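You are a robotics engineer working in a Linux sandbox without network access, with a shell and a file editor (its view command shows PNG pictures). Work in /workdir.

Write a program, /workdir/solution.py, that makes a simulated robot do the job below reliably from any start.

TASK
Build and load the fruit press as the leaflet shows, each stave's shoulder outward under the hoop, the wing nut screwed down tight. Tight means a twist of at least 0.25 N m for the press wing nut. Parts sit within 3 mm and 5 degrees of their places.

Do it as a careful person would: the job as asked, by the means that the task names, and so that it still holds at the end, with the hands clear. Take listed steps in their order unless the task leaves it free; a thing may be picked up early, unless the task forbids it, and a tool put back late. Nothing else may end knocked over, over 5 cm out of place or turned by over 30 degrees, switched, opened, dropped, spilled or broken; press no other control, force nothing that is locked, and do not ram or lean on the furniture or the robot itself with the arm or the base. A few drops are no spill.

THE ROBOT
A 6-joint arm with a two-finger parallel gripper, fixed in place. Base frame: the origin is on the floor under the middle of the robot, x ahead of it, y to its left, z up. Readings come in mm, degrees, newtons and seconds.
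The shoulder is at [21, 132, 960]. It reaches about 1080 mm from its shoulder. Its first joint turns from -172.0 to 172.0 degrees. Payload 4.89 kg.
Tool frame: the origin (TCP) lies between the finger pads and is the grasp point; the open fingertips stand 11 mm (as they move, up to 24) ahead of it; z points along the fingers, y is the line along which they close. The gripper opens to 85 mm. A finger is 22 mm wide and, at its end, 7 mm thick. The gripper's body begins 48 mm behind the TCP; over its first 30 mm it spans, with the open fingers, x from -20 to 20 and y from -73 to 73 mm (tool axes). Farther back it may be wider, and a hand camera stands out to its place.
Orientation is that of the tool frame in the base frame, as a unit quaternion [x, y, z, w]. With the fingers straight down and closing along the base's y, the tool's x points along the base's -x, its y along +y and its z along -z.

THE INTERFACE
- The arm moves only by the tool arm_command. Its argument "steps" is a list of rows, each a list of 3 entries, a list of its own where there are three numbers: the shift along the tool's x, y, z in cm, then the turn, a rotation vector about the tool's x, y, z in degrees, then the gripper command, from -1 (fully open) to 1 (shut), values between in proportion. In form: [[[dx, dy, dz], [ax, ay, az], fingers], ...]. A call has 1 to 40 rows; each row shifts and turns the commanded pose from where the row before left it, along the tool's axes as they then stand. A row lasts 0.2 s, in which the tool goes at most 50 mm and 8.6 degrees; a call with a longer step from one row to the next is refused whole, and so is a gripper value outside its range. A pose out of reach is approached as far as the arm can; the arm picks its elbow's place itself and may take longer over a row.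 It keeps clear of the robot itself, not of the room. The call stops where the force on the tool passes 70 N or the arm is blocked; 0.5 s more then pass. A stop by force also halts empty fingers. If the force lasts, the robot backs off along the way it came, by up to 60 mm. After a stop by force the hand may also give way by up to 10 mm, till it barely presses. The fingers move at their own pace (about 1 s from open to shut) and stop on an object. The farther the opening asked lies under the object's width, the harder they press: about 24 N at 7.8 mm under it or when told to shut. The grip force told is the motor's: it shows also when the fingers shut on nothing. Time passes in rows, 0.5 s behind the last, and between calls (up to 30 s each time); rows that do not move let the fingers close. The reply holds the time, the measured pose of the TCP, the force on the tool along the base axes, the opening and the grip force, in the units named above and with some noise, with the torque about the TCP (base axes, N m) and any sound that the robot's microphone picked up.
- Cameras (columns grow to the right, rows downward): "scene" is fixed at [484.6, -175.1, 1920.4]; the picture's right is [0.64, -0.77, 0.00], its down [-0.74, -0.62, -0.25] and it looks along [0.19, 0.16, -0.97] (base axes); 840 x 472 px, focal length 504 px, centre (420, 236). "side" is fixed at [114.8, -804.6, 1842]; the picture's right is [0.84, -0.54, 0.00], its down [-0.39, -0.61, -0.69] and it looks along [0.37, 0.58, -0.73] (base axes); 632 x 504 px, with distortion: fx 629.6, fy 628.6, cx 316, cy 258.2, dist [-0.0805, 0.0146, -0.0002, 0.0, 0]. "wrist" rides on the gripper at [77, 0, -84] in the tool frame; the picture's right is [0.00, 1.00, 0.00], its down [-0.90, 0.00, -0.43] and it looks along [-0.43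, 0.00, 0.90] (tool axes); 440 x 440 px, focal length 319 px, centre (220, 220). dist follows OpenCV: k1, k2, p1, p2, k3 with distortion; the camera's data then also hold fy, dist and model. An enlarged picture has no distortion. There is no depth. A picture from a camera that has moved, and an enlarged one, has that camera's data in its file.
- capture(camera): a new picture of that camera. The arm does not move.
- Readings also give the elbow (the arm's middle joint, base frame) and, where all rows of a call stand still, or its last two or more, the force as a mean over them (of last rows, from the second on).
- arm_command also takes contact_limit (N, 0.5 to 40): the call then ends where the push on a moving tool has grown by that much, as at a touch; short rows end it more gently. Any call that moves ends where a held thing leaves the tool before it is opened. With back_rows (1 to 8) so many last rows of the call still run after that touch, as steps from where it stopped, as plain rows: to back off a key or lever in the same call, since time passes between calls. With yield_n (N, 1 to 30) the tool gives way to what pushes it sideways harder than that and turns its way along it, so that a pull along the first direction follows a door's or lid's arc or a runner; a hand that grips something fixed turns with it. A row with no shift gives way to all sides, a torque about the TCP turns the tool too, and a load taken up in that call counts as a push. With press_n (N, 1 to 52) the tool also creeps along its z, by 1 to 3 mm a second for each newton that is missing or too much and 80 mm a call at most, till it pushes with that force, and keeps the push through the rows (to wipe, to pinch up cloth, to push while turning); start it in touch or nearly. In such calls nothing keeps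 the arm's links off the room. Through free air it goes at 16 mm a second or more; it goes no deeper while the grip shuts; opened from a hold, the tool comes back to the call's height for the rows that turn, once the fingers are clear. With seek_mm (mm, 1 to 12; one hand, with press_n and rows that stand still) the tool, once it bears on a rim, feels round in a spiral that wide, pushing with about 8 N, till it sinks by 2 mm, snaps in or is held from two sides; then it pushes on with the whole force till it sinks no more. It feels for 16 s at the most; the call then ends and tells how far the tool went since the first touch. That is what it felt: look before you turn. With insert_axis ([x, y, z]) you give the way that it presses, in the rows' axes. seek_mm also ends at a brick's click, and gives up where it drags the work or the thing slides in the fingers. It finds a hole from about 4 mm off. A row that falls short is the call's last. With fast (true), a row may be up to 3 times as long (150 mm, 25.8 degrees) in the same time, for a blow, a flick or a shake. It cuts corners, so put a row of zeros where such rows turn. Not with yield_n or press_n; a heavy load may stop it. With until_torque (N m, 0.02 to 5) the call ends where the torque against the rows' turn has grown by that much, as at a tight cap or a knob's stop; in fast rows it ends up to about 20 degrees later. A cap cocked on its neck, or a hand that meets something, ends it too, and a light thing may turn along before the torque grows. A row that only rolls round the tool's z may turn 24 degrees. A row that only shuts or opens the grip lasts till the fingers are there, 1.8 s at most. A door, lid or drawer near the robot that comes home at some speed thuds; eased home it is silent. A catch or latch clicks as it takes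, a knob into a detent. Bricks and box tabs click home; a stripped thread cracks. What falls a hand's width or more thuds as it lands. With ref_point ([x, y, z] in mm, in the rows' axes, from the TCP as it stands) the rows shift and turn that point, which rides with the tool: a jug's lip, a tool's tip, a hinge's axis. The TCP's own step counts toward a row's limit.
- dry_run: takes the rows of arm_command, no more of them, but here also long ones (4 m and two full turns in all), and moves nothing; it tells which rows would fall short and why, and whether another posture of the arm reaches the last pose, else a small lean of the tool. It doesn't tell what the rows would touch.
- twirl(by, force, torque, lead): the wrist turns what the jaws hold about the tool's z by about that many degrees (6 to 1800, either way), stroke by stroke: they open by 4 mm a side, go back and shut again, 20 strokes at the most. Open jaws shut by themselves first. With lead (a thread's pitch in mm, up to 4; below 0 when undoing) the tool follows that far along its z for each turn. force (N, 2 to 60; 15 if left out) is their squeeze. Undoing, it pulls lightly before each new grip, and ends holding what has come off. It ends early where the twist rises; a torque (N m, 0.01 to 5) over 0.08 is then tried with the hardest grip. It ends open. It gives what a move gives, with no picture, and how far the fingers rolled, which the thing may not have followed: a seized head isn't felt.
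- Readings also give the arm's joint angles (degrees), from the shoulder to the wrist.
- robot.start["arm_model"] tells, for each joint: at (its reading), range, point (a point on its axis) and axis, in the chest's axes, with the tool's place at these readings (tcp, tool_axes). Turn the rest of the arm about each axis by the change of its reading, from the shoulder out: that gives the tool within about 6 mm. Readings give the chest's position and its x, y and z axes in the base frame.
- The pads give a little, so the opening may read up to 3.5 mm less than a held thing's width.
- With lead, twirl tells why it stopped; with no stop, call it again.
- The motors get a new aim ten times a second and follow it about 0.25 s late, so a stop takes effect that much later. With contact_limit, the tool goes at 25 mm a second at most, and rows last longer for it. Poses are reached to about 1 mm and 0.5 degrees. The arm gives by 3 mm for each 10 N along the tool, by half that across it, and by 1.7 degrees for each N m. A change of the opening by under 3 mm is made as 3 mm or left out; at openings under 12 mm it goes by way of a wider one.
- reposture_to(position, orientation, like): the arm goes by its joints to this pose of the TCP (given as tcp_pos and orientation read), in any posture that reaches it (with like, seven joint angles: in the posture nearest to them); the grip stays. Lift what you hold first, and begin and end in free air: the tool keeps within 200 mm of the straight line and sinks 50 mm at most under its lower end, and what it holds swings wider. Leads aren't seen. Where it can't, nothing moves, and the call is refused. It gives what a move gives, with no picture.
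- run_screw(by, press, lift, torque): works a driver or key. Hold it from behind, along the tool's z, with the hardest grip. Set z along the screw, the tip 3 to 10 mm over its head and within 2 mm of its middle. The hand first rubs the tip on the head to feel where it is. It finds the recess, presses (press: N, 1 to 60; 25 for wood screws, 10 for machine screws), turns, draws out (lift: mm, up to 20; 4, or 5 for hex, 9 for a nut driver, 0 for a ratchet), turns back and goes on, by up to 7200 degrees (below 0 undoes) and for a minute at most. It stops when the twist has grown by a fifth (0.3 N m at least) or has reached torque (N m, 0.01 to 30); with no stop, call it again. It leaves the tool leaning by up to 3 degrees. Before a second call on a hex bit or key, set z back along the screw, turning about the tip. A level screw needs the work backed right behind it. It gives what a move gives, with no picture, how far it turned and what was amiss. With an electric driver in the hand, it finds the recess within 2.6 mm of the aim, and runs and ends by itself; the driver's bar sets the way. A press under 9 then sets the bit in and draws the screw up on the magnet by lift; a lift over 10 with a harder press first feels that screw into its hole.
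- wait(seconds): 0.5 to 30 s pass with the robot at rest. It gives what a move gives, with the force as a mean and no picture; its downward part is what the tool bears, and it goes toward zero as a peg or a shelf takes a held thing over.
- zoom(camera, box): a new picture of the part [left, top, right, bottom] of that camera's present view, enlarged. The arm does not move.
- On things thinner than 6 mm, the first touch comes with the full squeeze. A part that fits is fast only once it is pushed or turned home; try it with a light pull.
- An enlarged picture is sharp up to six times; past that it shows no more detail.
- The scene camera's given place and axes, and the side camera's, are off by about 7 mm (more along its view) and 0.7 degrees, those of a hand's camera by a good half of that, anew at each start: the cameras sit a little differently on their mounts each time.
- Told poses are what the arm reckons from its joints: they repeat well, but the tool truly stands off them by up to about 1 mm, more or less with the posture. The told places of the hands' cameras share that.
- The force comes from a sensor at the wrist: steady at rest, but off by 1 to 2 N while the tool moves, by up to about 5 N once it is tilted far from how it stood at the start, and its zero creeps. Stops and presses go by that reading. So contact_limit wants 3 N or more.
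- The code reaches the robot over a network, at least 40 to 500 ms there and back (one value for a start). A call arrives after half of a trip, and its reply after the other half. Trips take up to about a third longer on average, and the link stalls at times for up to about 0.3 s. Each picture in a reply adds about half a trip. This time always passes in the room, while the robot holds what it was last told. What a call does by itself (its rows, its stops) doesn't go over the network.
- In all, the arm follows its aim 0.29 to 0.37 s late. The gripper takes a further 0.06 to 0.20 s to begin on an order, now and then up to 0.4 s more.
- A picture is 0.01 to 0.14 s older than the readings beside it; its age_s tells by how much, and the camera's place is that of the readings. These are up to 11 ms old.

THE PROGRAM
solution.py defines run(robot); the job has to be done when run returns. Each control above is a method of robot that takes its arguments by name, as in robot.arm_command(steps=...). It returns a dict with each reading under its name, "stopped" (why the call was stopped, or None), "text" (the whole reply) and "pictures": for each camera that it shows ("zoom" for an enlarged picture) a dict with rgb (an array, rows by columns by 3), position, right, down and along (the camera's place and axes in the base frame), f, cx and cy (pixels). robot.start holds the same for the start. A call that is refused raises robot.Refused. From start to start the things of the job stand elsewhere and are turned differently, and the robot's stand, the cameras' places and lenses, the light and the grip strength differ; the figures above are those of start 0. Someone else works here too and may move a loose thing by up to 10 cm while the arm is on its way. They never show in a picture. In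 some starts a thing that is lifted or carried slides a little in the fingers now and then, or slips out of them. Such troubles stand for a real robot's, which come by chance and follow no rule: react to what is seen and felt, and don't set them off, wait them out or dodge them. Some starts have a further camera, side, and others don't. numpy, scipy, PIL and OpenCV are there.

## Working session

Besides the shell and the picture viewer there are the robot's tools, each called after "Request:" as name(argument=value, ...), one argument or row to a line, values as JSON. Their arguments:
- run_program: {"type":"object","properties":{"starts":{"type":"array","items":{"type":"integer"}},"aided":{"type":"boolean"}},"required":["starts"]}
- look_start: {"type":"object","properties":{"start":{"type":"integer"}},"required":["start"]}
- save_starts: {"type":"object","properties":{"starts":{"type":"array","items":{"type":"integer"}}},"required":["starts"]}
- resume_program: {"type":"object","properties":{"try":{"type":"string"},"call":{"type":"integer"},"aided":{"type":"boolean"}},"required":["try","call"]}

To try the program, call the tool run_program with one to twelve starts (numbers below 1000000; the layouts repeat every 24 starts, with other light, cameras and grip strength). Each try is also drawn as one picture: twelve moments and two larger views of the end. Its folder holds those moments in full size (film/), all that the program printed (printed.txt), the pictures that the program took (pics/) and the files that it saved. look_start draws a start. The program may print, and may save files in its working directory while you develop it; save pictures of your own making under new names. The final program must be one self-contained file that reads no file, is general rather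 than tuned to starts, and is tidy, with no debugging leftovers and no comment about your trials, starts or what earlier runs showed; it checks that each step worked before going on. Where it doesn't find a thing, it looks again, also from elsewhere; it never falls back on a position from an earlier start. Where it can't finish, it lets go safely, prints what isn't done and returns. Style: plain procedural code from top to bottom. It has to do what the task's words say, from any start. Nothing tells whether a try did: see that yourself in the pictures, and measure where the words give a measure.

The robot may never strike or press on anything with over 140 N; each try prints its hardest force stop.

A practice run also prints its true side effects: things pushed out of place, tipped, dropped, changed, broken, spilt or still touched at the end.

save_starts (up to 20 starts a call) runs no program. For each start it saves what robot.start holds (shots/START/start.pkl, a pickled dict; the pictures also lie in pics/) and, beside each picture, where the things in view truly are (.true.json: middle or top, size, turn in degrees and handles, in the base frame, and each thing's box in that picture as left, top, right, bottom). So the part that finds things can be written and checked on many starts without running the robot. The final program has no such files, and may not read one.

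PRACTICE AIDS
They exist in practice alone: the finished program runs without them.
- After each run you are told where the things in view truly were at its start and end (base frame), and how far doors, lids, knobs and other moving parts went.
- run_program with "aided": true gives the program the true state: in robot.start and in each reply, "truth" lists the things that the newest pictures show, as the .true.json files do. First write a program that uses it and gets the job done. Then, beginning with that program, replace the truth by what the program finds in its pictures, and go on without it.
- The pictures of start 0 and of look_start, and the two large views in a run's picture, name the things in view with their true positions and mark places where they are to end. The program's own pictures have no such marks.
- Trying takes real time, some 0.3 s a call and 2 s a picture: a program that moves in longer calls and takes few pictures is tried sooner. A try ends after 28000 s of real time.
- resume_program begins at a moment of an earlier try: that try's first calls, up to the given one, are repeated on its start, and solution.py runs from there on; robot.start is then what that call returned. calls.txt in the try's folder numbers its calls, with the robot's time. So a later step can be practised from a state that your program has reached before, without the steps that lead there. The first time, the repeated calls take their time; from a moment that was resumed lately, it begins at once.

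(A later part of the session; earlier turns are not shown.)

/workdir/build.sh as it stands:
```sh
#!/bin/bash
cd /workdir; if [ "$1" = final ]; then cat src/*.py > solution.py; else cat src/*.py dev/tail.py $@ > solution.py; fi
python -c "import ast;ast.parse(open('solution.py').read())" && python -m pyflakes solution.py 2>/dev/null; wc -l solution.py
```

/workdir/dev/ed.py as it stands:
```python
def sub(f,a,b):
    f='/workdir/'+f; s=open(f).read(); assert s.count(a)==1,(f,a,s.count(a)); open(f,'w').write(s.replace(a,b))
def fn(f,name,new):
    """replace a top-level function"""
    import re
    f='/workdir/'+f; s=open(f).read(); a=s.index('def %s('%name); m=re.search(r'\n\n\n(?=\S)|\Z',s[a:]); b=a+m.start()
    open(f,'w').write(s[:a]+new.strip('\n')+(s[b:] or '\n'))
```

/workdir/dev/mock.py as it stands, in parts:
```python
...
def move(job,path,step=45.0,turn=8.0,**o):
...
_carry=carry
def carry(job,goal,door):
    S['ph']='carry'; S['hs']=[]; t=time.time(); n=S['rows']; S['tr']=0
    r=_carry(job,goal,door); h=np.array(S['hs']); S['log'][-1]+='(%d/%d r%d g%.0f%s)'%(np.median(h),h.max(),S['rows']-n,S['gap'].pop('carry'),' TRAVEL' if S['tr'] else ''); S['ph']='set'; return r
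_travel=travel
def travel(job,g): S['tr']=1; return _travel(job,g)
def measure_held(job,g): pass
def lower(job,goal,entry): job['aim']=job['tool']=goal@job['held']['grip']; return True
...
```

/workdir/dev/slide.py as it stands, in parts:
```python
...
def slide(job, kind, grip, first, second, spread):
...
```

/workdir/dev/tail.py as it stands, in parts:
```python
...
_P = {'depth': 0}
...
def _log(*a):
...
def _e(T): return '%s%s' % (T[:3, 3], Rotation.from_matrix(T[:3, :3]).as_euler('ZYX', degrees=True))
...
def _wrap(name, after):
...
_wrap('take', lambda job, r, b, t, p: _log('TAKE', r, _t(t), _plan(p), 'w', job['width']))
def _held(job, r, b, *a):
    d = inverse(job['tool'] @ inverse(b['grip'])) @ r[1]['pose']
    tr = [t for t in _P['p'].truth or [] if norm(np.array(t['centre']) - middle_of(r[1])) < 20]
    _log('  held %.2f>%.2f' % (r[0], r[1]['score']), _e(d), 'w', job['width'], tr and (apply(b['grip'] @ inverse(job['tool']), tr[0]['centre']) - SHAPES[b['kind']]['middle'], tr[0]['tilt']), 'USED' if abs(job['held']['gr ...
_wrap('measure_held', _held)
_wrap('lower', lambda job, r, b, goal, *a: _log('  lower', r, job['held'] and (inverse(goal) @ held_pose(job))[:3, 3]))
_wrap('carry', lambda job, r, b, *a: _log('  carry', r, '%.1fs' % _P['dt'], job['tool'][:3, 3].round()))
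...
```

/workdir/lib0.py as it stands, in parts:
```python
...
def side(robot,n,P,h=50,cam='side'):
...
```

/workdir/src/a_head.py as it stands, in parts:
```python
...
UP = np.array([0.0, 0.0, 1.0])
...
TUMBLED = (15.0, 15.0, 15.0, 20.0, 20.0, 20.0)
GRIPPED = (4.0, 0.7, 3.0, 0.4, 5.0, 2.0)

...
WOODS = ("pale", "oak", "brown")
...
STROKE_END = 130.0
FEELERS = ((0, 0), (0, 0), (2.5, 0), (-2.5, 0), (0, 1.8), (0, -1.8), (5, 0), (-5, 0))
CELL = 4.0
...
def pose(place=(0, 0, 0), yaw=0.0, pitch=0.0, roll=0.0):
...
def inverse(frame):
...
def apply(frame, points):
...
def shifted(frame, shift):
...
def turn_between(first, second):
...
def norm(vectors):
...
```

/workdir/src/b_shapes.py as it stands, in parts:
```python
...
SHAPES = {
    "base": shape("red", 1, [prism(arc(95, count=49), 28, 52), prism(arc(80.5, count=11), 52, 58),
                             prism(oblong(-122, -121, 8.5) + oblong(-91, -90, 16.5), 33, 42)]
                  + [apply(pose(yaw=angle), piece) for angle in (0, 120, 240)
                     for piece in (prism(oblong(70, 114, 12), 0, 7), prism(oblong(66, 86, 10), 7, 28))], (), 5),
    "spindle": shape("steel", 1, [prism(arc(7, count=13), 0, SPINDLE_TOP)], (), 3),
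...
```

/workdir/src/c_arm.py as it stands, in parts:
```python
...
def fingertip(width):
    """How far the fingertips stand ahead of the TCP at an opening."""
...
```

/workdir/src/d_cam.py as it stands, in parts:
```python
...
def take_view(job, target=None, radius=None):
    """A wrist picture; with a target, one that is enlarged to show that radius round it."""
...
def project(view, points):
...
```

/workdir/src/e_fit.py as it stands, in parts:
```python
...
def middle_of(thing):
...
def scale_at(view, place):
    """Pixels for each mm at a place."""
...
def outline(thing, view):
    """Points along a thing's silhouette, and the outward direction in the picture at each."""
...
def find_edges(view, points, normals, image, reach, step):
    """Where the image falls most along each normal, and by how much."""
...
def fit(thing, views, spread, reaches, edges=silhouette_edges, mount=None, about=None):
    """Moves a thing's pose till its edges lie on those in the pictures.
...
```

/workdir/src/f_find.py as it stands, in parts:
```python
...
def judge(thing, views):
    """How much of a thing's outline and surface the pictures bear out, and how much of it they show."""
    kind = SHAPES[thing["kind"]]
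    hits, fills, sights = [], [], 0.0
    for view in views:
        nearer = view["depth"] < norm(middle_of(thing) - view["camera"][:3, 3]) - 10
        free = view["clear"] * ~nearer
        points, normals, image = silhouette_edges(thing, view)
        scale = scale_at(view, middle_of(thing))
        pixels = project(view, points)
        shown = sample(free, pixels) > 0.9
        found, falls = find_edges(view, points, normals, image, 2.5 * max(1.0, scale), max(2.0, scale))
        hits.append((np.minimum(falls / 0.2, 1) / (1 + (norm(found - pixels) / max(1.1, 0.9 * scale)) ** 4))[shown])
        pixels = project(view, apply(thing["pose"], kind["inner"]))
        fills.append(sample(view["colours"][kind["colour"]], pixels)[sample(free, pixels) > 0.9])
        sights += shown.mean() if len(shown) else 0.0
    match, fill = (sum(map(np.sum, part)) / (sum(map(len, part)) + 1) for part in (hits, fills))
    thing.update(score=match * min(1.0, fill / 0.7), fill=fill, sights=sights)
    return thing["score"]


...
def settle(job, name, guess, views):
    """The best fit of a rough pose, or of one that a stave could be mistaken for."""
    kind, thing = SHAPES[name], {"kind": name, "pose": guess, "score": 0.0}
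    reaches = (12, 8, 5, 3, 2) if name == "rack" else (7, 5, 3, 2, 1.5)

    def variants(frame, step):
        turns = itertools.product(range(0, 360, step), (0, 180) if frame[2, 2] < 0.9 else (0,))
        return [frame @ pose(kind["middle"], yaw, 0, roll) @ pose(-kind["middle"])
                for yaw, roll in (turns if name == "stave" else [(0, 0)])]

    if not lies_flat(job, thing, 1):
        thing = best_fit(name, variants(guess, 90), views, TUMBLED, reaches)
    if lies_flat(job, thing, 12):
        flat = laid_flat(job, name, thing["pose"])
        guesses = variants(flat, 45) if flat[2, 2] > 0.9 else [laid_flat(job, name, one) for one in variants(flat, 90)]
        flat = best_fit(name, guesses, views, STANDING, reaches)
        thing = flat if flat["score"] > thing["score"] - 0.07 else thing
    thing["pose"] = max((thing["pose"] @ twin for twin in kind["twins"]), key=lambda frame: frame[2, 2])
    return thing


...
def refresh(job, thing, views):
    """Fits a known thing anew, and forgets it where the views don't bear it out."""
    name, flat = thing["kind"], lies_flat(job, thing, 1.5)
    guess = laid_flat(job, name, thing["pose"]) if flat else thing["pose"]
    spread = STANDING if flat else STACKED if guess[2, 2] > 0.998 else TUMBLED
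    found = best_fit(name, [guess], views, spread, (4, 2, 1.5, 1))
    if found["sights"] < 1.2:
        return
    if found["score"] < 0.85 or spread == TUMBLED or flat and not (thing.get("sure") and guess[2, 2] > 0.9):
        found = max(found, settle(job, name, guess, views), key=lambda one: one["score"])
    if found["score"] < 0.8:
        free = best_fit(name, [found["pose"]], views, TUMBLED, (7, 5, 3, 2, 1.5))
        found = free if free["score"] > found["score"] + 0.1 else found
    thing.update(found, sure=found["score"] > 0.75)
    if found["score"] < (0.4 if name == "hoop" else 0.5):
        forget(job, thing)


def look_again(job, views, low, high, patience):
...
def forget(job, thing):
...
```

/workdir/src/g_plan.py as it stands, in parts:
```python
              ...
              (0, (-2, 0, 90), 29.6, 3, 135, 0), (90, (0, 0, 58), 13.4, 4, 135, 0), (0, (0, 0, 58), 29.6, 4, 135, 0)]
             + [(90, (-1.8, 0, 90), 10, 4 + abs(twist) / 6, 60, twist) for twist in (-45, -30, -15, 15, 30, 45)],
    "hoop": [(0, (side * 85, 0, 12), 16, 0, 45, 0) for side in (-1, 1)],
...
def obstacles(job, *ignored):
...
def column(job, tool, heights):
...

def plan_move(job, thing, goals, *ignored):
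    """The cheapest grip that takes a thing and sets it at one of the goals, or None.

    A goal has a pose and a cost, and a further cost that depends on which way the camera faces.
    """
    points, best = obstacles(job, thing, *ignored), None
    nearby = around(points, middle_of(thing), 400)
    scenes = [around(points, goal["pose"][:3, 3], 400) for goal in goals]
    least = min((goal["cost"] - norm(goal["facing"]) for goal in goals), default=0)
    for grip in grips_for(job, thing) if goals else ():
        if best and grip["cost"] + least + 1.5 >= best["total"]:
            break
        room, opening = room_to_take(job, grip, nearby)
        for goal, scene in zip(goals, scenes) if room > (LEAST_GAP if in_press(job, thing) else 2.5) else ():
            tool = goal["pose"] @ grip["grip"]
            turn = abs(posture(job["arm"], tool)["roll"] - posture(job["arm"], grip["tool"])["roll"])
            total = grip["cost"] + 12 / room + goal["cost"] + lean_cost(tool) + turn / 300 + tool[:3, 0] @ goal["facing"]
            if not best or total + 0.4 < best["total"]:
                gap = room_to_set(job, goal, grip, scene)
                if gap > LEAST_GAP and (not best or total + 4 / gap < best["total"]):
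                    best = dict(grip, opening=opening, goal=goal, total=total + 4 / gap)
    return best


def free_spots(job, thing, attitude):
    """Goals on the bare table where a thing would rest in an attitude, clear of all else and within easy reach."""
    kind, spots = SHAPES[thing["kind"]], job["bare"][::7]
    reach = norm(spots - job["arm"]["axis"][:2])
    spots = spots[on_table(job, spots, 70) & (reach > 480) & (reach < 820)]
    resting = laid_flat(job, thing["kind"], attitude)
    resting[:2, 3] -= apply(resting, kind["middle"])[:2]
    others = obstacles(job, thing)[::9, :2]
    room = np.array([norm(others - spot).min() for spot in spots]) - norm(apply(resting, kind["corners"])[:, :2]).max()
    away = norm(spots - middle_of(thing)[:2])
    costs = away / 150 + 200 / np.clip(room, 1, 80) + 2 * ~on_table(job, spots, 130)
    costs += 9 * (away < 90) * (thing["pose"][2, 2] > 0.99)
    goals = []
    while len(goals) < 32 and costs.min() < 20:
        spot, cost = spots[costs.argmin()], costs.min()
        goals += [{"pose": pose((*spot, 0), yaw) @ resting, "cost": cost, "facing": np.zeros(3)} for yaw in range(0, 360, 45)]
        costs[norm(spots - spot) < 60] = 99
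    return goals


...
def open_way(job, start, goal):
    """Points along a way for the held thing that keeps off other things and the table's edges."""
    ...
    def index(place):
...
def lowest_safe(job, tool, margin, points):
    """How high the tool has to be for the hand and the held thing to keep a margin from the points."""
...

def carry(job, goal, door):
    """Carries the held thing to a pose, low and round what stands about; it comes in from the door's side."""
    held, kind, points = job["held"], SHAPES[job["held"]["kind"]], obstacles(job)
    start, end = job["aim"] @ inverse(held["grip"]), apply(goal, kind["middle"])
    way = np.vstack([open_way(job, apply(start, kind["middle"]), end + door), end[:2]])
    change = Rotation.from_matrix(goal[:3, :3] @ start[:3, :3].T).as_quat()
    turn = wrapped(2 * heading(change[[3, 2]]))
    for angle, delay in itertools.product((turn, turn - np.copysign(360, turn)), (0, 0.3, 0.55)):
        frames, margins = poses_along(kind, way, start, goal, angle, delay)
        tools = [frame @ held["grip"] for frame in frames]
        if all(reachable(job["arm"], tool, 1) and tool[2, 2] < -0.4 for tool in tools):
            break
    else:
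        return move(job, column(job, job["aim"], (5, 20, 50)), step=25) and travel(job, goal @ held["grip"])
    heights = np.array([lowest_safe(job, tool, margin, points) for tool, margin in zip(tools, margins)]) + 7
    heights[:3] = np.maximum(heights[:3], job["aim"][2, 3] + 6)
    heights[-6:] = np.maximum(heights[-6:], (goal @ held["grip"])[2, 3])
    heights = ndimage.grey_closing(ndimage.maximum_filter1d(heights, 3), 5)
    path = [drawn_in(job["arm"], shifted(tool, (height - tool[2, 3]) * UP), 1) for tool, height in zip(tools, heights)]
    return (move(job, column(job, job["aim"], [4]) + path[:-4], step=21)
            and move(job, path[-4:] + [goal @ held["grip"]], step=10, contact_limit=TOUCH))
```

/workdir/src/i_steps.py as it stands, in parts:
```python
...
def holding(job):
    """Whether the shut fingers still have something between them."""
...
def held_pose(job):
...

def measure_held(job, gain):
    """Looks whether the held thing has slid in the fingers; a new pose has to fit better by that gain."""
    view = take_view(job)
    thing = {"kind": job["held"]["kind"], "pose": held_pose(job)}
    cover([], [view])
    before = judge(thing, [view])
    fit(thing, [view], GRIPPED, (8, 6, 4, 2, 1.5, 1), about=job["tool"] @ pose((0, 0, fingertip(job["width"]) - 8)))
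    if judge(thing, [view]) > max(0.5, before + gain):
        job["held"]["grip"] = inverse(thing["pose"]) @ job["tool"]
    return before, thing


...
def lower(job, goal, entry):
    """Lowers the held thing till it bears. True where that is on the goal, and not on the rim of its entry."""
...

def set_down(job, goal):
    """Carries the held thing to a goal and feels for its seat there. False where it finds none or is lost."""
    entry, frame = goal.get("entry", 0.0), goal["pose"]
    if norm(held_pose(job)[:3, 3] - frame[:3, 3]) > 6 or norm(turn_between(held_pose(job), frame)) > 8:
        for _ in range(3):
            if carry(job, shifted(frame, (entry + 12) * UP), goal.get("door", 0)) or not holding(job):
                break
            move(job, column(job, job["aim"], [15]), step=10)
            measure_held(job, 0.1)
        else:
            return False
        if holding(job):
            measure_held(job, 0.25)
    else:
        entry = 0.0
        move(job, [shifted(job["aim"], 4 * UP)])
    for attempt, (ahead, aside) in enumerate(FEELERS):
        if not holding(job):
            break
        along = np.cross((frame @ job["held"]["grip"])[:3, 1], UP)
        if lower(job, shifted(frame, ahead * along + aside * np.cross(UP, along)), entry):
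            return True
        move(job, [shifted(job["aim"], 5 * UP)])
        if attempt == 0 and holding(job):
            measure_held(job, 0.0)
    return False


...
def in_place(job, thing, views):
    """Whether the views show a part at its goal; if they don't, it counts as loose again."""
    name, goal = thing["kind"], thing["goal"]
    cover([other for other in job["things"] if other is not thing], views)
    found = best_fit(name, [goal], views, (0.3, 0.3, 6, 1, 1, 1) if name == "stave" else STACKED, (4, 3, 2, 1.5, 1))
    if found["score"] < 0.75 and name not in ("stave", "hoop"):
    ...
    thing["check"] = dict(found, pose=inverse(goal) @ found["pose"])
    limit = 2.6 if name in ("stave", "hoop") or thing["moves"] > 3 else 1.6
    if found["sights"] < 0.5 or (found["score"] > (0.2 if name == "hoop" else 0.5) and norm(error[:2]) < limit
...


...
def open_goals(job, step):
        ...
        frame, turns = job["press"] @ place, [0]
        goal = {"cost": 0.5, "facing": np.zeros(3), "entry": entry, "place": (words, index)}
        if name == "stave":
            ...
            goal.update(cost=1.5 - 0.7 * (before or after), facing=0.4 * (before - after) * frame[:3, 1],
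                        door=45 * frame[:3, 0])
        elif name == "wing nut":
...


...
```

View /workdir/m0.png

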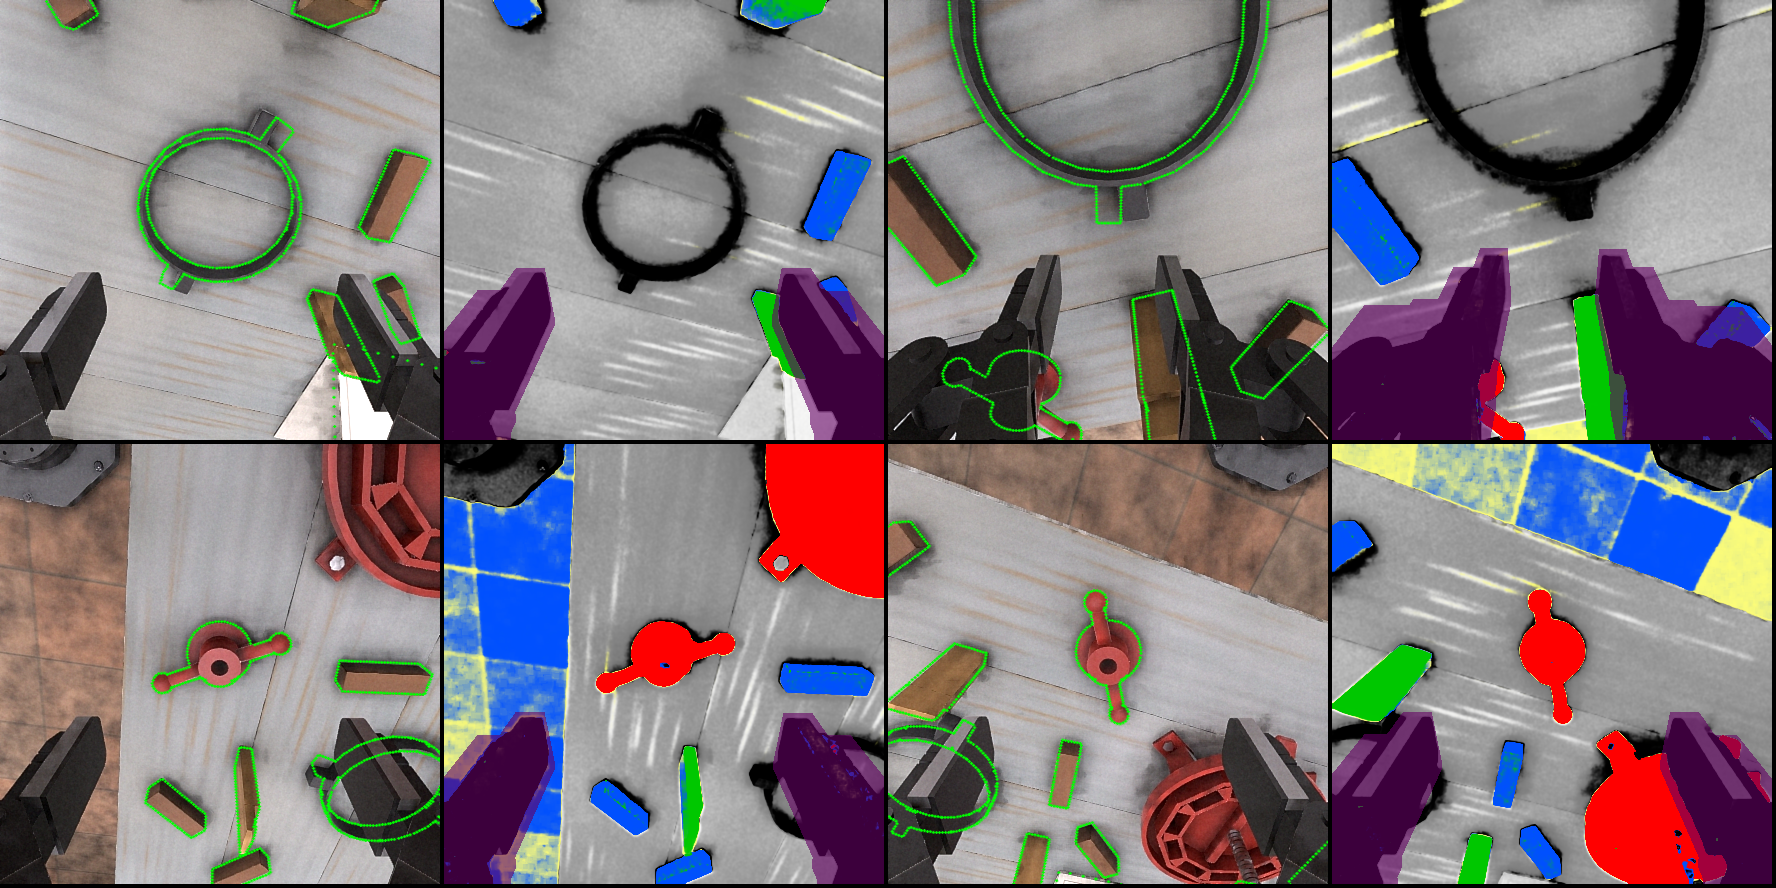

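```bash
cd /workdir && python - <<'E'
import sys; sys.path.insert(0,'dev')
from ed import *
sub('src/a_head.py','GRIPPED = (4.0, 0.7, 3.0, 0.4, 5.0, 2.0)','GRIPPED = (2.5, 0.5, 3.0, 0.4, 4.0, 1.5)')
sub('src/a_head.py','((0, 0), (0, 0), (2.5, 0), (-2.5, 0), (0, 1.8), (0, -1.8), (5, 0), (-5, 0))','((0, 0), (0, 0), (2, 0), (-2, 0), (0, 1.6), (0, -1.6))')
fn('src/e_fit.py','silhouette_edges','''
def likeness(name, view):
    """An image of the tints, and of how well each pixel suits a kind of thing."""
    colour = SHAPES[name]["colour"]
    if colour not in view:
        like = sum(view["colours"][wood] for wood in WOODS) if colour in WOODS else view["colours"][colour]
        view[colour] = np.dstack([view["tints"], cv2.dilate(2 * like + view["colours"][colour], np.ones((3, 3)))])
    return view[colour]


def silhouette_edges(thing, view):
    return *outline(thing, view), likeness(thing["kind"], view)
''')
f='src/f_find.py'
sub(f,'''        turns = itertools.product(range(0, 360, step), (0, 180) if frame[2, 2] < 0.9 else (0,))
        return [frame @ pose(kind["middle"], yaw, 0, roll) @ pose(-kind["middle"])
                for yaw, roll in (turns if name == "stave" else [(0, 0)])]
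''','''        yaws = {"stave": range(0, 360, step), "hoop": range(-20, 21, 10)}.get(name, [0])
        rolls = (0, 180) if name == "stave" and frame[2, 2] < 0.9 else (0,)
        return [frame @ pose(kind["middle"], yaw, 0, roll) @ pose(-kind["middle"]) for yaw in yaws for roll in rolls]
''')
sub(f,'or of one that a stave could be mistaken for','or of one that it could be mistaken for')
f='src/g_plan.py'
sub(f,'(90, (-1.8, 0, 90), 10, 4 + abs','(90, (-1.8, 0, 94.5), 10, 4 + abs')
sub(f,'''def carry(job, goal, door):
    """Carries the held thing to a pose, low and round what stands about; it comes in from the door's side."""''','''def carry(job, goal):
    """Carries the held thing to a pose, low and round what stands about."""''')
sub(f,'''    way = np.vstack([open_way(job, apply(start, kind["middle"]), end + door), end[:2]])
''','''    way = open_way(job, apply(start, kind["middle"]), end)
''')
sub(f,'''        goals += [{"pose": pose((*spot, 0), yaw) @ resting, "cost": cost, "facing": np.zeros(3)} for yaw in range(0, 360, 45)]''',
'''        goals += [make_goal(pose((*spot, 0), yaw) @ resting, cost) for yaw in range(0, 360, 45)]''')
sub(f,'''def plan_move(job, thing, goals, *ignored):
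    """The cheapest grip that takes a thing and sets it at one of the goals, or None.

    A goal has a pose and a cost, and a further cost that depends on which way the camera faces.
    """
''','''def make_goal(frame, cost, **more):
    """A pose to set a thing in. It sinks in there by entry, and waits for that at door's way from it.

    facing is a further cost, by the way that the hand's camera faces.
    """
    return {"pose": frame, "cost": cost, "entry": 0.0, "door": np.zeros(3), "facing": np.zeros(3), **more}


def plan_move(job, thing, goals, *ignored):
    """The cheapest grip that takes a thing and sets it at one of the goals, or None."""
''')
f='src/i_steps.py'
sub(f,'''goal = {"cost": 0.5, "facing": np.zeros(3), "entry": entry, "place": (words, index)}''','''goal = make_goal(frame, 0.5, entry=entry, place=(words, index))''')
sub(f,'door=45 * frame[:3, 0]','door=30 * frame[:3, 0]')
fn(f,'measure_held','''
def held_view(job):
    kind = SHAPES[job["held"]["kind"]]
    return take_view(job, apply(held_pose(job), kind["middle"]), kind["radius"] + 15)


def note_held(job):
    """Notes the outline of a thing as the camera shows it just after the grip, before it can slide."""
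    view, thing = held_view(job), {"kind": job["held"]["kind"], "pose": held_pose(job)}
    points, normals, image = silhouette_edges(thing, view)
    scale = scale_at(view, middle_of(thing))
    pixels, falls = find_edges(view, points, normals, image, 2.5 * scale, max(2.0, scale))
    seen = apply(inverse(view["camera"]), points)
    seen[:, :2] = (pixels - view["centre"]) * seen[:, 2:] / view["f"]
    job["held"]["outline"] = apply(inverse(thing["pose"]) @ view["camera"], seen)[falls > 0.2], normals[falls > 0.2]


def measure_held(job):
    """Looks how far the held thing has slid in the fingers, by the outline that was noted."""
    view, held, tries = held_view(job), job["held"], []
    points, normals = held["outline"]
    image, pads = likeness(held["kind"], view), job["tool"] @ pose((0, 0, fingertip(job["width"]) - 8))
    for sag, droop, reach in [(0, 0, 2), (0, 0, 8), (7, 0, 6), (0, 9, 6), (0, -9, 6)] if len(points) > 20 else ():
        thing = {"kind": held["kind"], "pose": pads @ pose((0, 0, sag), pitch=droop) @ inverse(pads) @ held_pose(job)}
        fit(thing, [view], GRIPPED, (reach, 0.7 * reach, 0.4 * reach + 0.5, 1.2, 1, 0.7),
            lambda thing, _: (apply(thing["pose"], points), normals, image), about=pads)
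        scale, placed = scale_at(view, middle_of(thing)), apply(thing["pose"], points)
        pixels, falls = find_edges(view, placed, normals, image, 2.5 * scale, max(2.0, scale))
        match = np.mean((falls > 0.15) / (1 + (norm(pixels - project(view, placed)) / (0.4 * scale)) ** 2))
        tries.append((match - 0.03 * (reach > 2), thing["pose"]))
    match, frame = max(tries, key=lambda one: one[0], default=(0, None))
    if match > 0.45:
        held["grip"] = inverse(frame) @ job["tool"]
    return match
''')
sub(f,'''            forget(job, thing)
            return True''','''            forget(job, thing)
            note_held(job)
            return True''')
fn(f,'set_down','''
def waiting_pose(job, goal):
    """Where the held thing is measured before it goes in: over its goal, or a stave out where its foot shows."""
    frame = shifted(goal["pose"], (goal["entry"] + 12) * UP + goal["door"])
    tool = frame @ job["held"]["grip"]
    rise = lowest_safe(job, tool, 4, obstacles(job)) - tool[2, 3] if norm(goal["door"]) else 0
    return shifted(frame, max(0, rise) * UP)


def set_down(job, goal):
    """Carries the held thing to a goal and feels for its seat there. False where it finds none or is lost."""
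    frame = goal["pose"]
    if norm(held_pose(job)[:3, 3] - frame[:3, 3]) < 6 and norm(turn_between(held_pose(job), frame)) < 8:
        move(job, [shifted(job["aim"], 4 * UP)])
        return holding(job) and lower(job, frame, 0.0)
    for _ in range(3):
        if carry(job, waiting_pose(job, goal)) or not holding(job):
            break
        move(job, column(job, job["aim"], [15]), step=10)
        if holding(job):
            measure_held(job)
    else:
        return False
    for ahead, aside in FEELERS:
        if not holding(job):
            break
        measure_held(job)
        along = np.cross((frame @ job["held"]["grip"])[:3, 1], UP)
        if lower(job, shifted(frame, ahead * along + aside * np.cross(UP, along)), goal["entry"]):
            return True
        if holding(job):
            back = waiting_pose(job, goal) @ job["held"]["grip"]
            raised = shifted(job["aim"], max(5, back[2, 3] - job["aim"][2, 3]) * UP)
            move(job, [raised, shifted(back, (raised[2, 3] - back[2, 3]) * UP)], step=10)
    return False
''')
sub(f,'''else 1.6''','''else 1.8''')
f='dev/tail.py'
fn_src=open(f).read(); a=fn_src.index('def _held('); b=fn_src.index("_wrap('measure_held'")
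open(f,'w').write(fn_src[:a]+'''def _held(job, r, b, *a):
    d = b['grip'] @ inverse(job['held']['grip']); k = SHAPES[b['kind']]
    tr = [t for t in _P['p'].truth or [] if norm(np.array(t['centre']) - apply(held_pose(job), k['middle'])) < 20]
    big = norm(d[:3, 3]) > 2 or norm(turn_between(np.eye(4), d)) > 2 or r < 0.6
    _log('  held', b['kind'][:2], '%.2f' % r, _e(d), 'w', job['width'], 'err', *(tr and (apply(inverse(held_pose(job)), tr[0]['centre']) - k['middle'], tr[0]['tilt'], round(np.degrees(np.arccos(min(1, held_pose(job)[2, 2]))))) or ()), 'SLID' if big else '')
'''+fn_src[b:])
sub('dev/mock.py','def carry(job,goal,door):','def carry(job,goal):'); sub('dev/mock.py','_carry(job,goal,door)','_carry(job,goal)'); sub('dev/mock.py','def measure_held(job,g)','def measure_held(job)')
E
cat > lf <<'E'
#!/bin/bash
# troubles only
for r in "$@"; do echo "== $r"; /workdir/lg $r 'CHECK False|TAKE F|make|STEP.*False|!!|fallen|aside|SLID|nut False|tighten|surv|lower F|carry F' 170 | sed -e 's/^\[.*\]#/#/' -e 's/; the commanded pose.*measured one//' -e 's/ grip \[.*//' -e 's/ ba[0-9]* sp0//'; done
E
chmod +x lf; ./build.sh; cd dev; timeout 560 python mock.py 29 > /tmp/a.txt 2>&1 & timeout 560 python mock.py 31 > /tmp/b.txt 2>&1; wait; cut -c1-700 /tmp/a.txt /tmp/b.txt
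```

```text
1694 solution.py
29 [1, 1, 0, 1, 1, 1, 1] 81s rows 2415 {'look': 25.0, 'go': 25.0, 'down': 10.8, 'leave': 0.4} [('stave', np.float64(-5.0), 17, 1, array([-50.,  98.,  64.]), array([-50.,  98.,  68.]), 0), ('stave', np.float64(-3.0), 17, 1, array([-50.,  98.,  64.]), array([-50.,  98.,  68.]), 0), ('stave', np.float64(-0.2), 17, 2, array([-50.,  98.,  68.]), array([-50.,  98.,  84.]), 0), ('stave', np.float64(-0.2), 17, 2, array([-50.,  98.,  68.]), array([-50.,  98.,  84.]), 0)] 
    pu(125/178 r43 g2) pu(75/200 r60 g2) bo(109/187 r48 g2) bo(62/200 r61 g2) st(69/76 r23 g-5) st(43/69 r36 g11) st(60/75 r24 g17) st(26/69 r21 g16) st(7/70 r33 g16) st(42/69 r43 g15) st(45/70 r32 g17) st(7/70 r42 g17) st(7/70 r52 g17) SURVEY SURVEY SURVEY SURVEY ho(138/200 r35 g12) bl(168/170 r35 g2) bl(160/200 r38 g2) bl(11/170 r44 g3) bl(19/200 r53 g3) wi(147/200 r31 g12)
31 [1, 1, 1, 1, 1, 1, 1] 87s rows 2776 {'look': 25.0, 'go': 25.0, 'down': 11.8, 'leave': 0.4} [('pulp bundle', np.float64(-0.3), 27, 1, array([-155.,  -30.,   25.]), array([-155.,  -30.,   29.]), 0), ('pulp bundle', np.float64(-0.3), 27, 1, array([-155.,  -30.,   25.]), array([-155.,  -30.,   29.]), 0), ('pulp bundle', np.float64(-0.3), 27, 2, array([-155.,  -30.,   29.]), array([-155.,  -30.,   48.]), 0), ('pulp bundle', np.float64(-0.3), 27, 2, array([-155.,  -30.,   29.]), array([-155.,  -30.,   48.]), 0)] 
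    pu(80/134 r39 g-0) pu(83/178 r48 g2) bo(85/187 r49 g2) bo(88/200 r64 g2) st(69/70 r17 g2) st(28/70 r21 g17) st(70/72 r29 g12) st(7/69 r48 g17) st(19/70 r44 g17) st(19/69 r22 g17) st(7/69 r49 g17) st(210/210 r43 g17 TRAVEL) st(39/69 r43 g17) st*ASIDE*(7/11 r22 g25) st(7/69 r43 g17) ho(166/200 r34 g12) bl(133/200 r44 g2) bl(95/176 r42 g2) bl(17/170 r45 g3) bl(7/200 r55 g3) wi(161/200 r28 g12)
```

```bash
cd /workdir; ls; cat build.sh; wc -l src/*.py; ls runs | tail -8
```

```text
build.sh
data
dev
lf
lg
lib0.py
m0.png
m1.png
mont.py
pics
runs
shots
solution.py
src
start0
#!/bin/bash
cd /workdir; if [ "$1" = final ]; then cat src/*.py > solution.py; else cat src/*.py dev/tail.py $@ > solution.py; fi
python -c "import ast;ast.parse(open('solution.py').read())" && python -m pyflakes solution.py 2>/dev/null; wc -l solution.py
  122 src/a_head.py
  117 src/b_shapes.py
  118 src/c_arm.py
   81 src/d_cam.py
  115 src/e_fit.py
  273 src/f_find.py
  292 src/g_plan.py
   80 src/h_look.py
  433 src/i_steps.py
 1631 total
014_start25
015_start24
015_start26
015_start27
016_start24
016_start27
017_start26
017_start29
```

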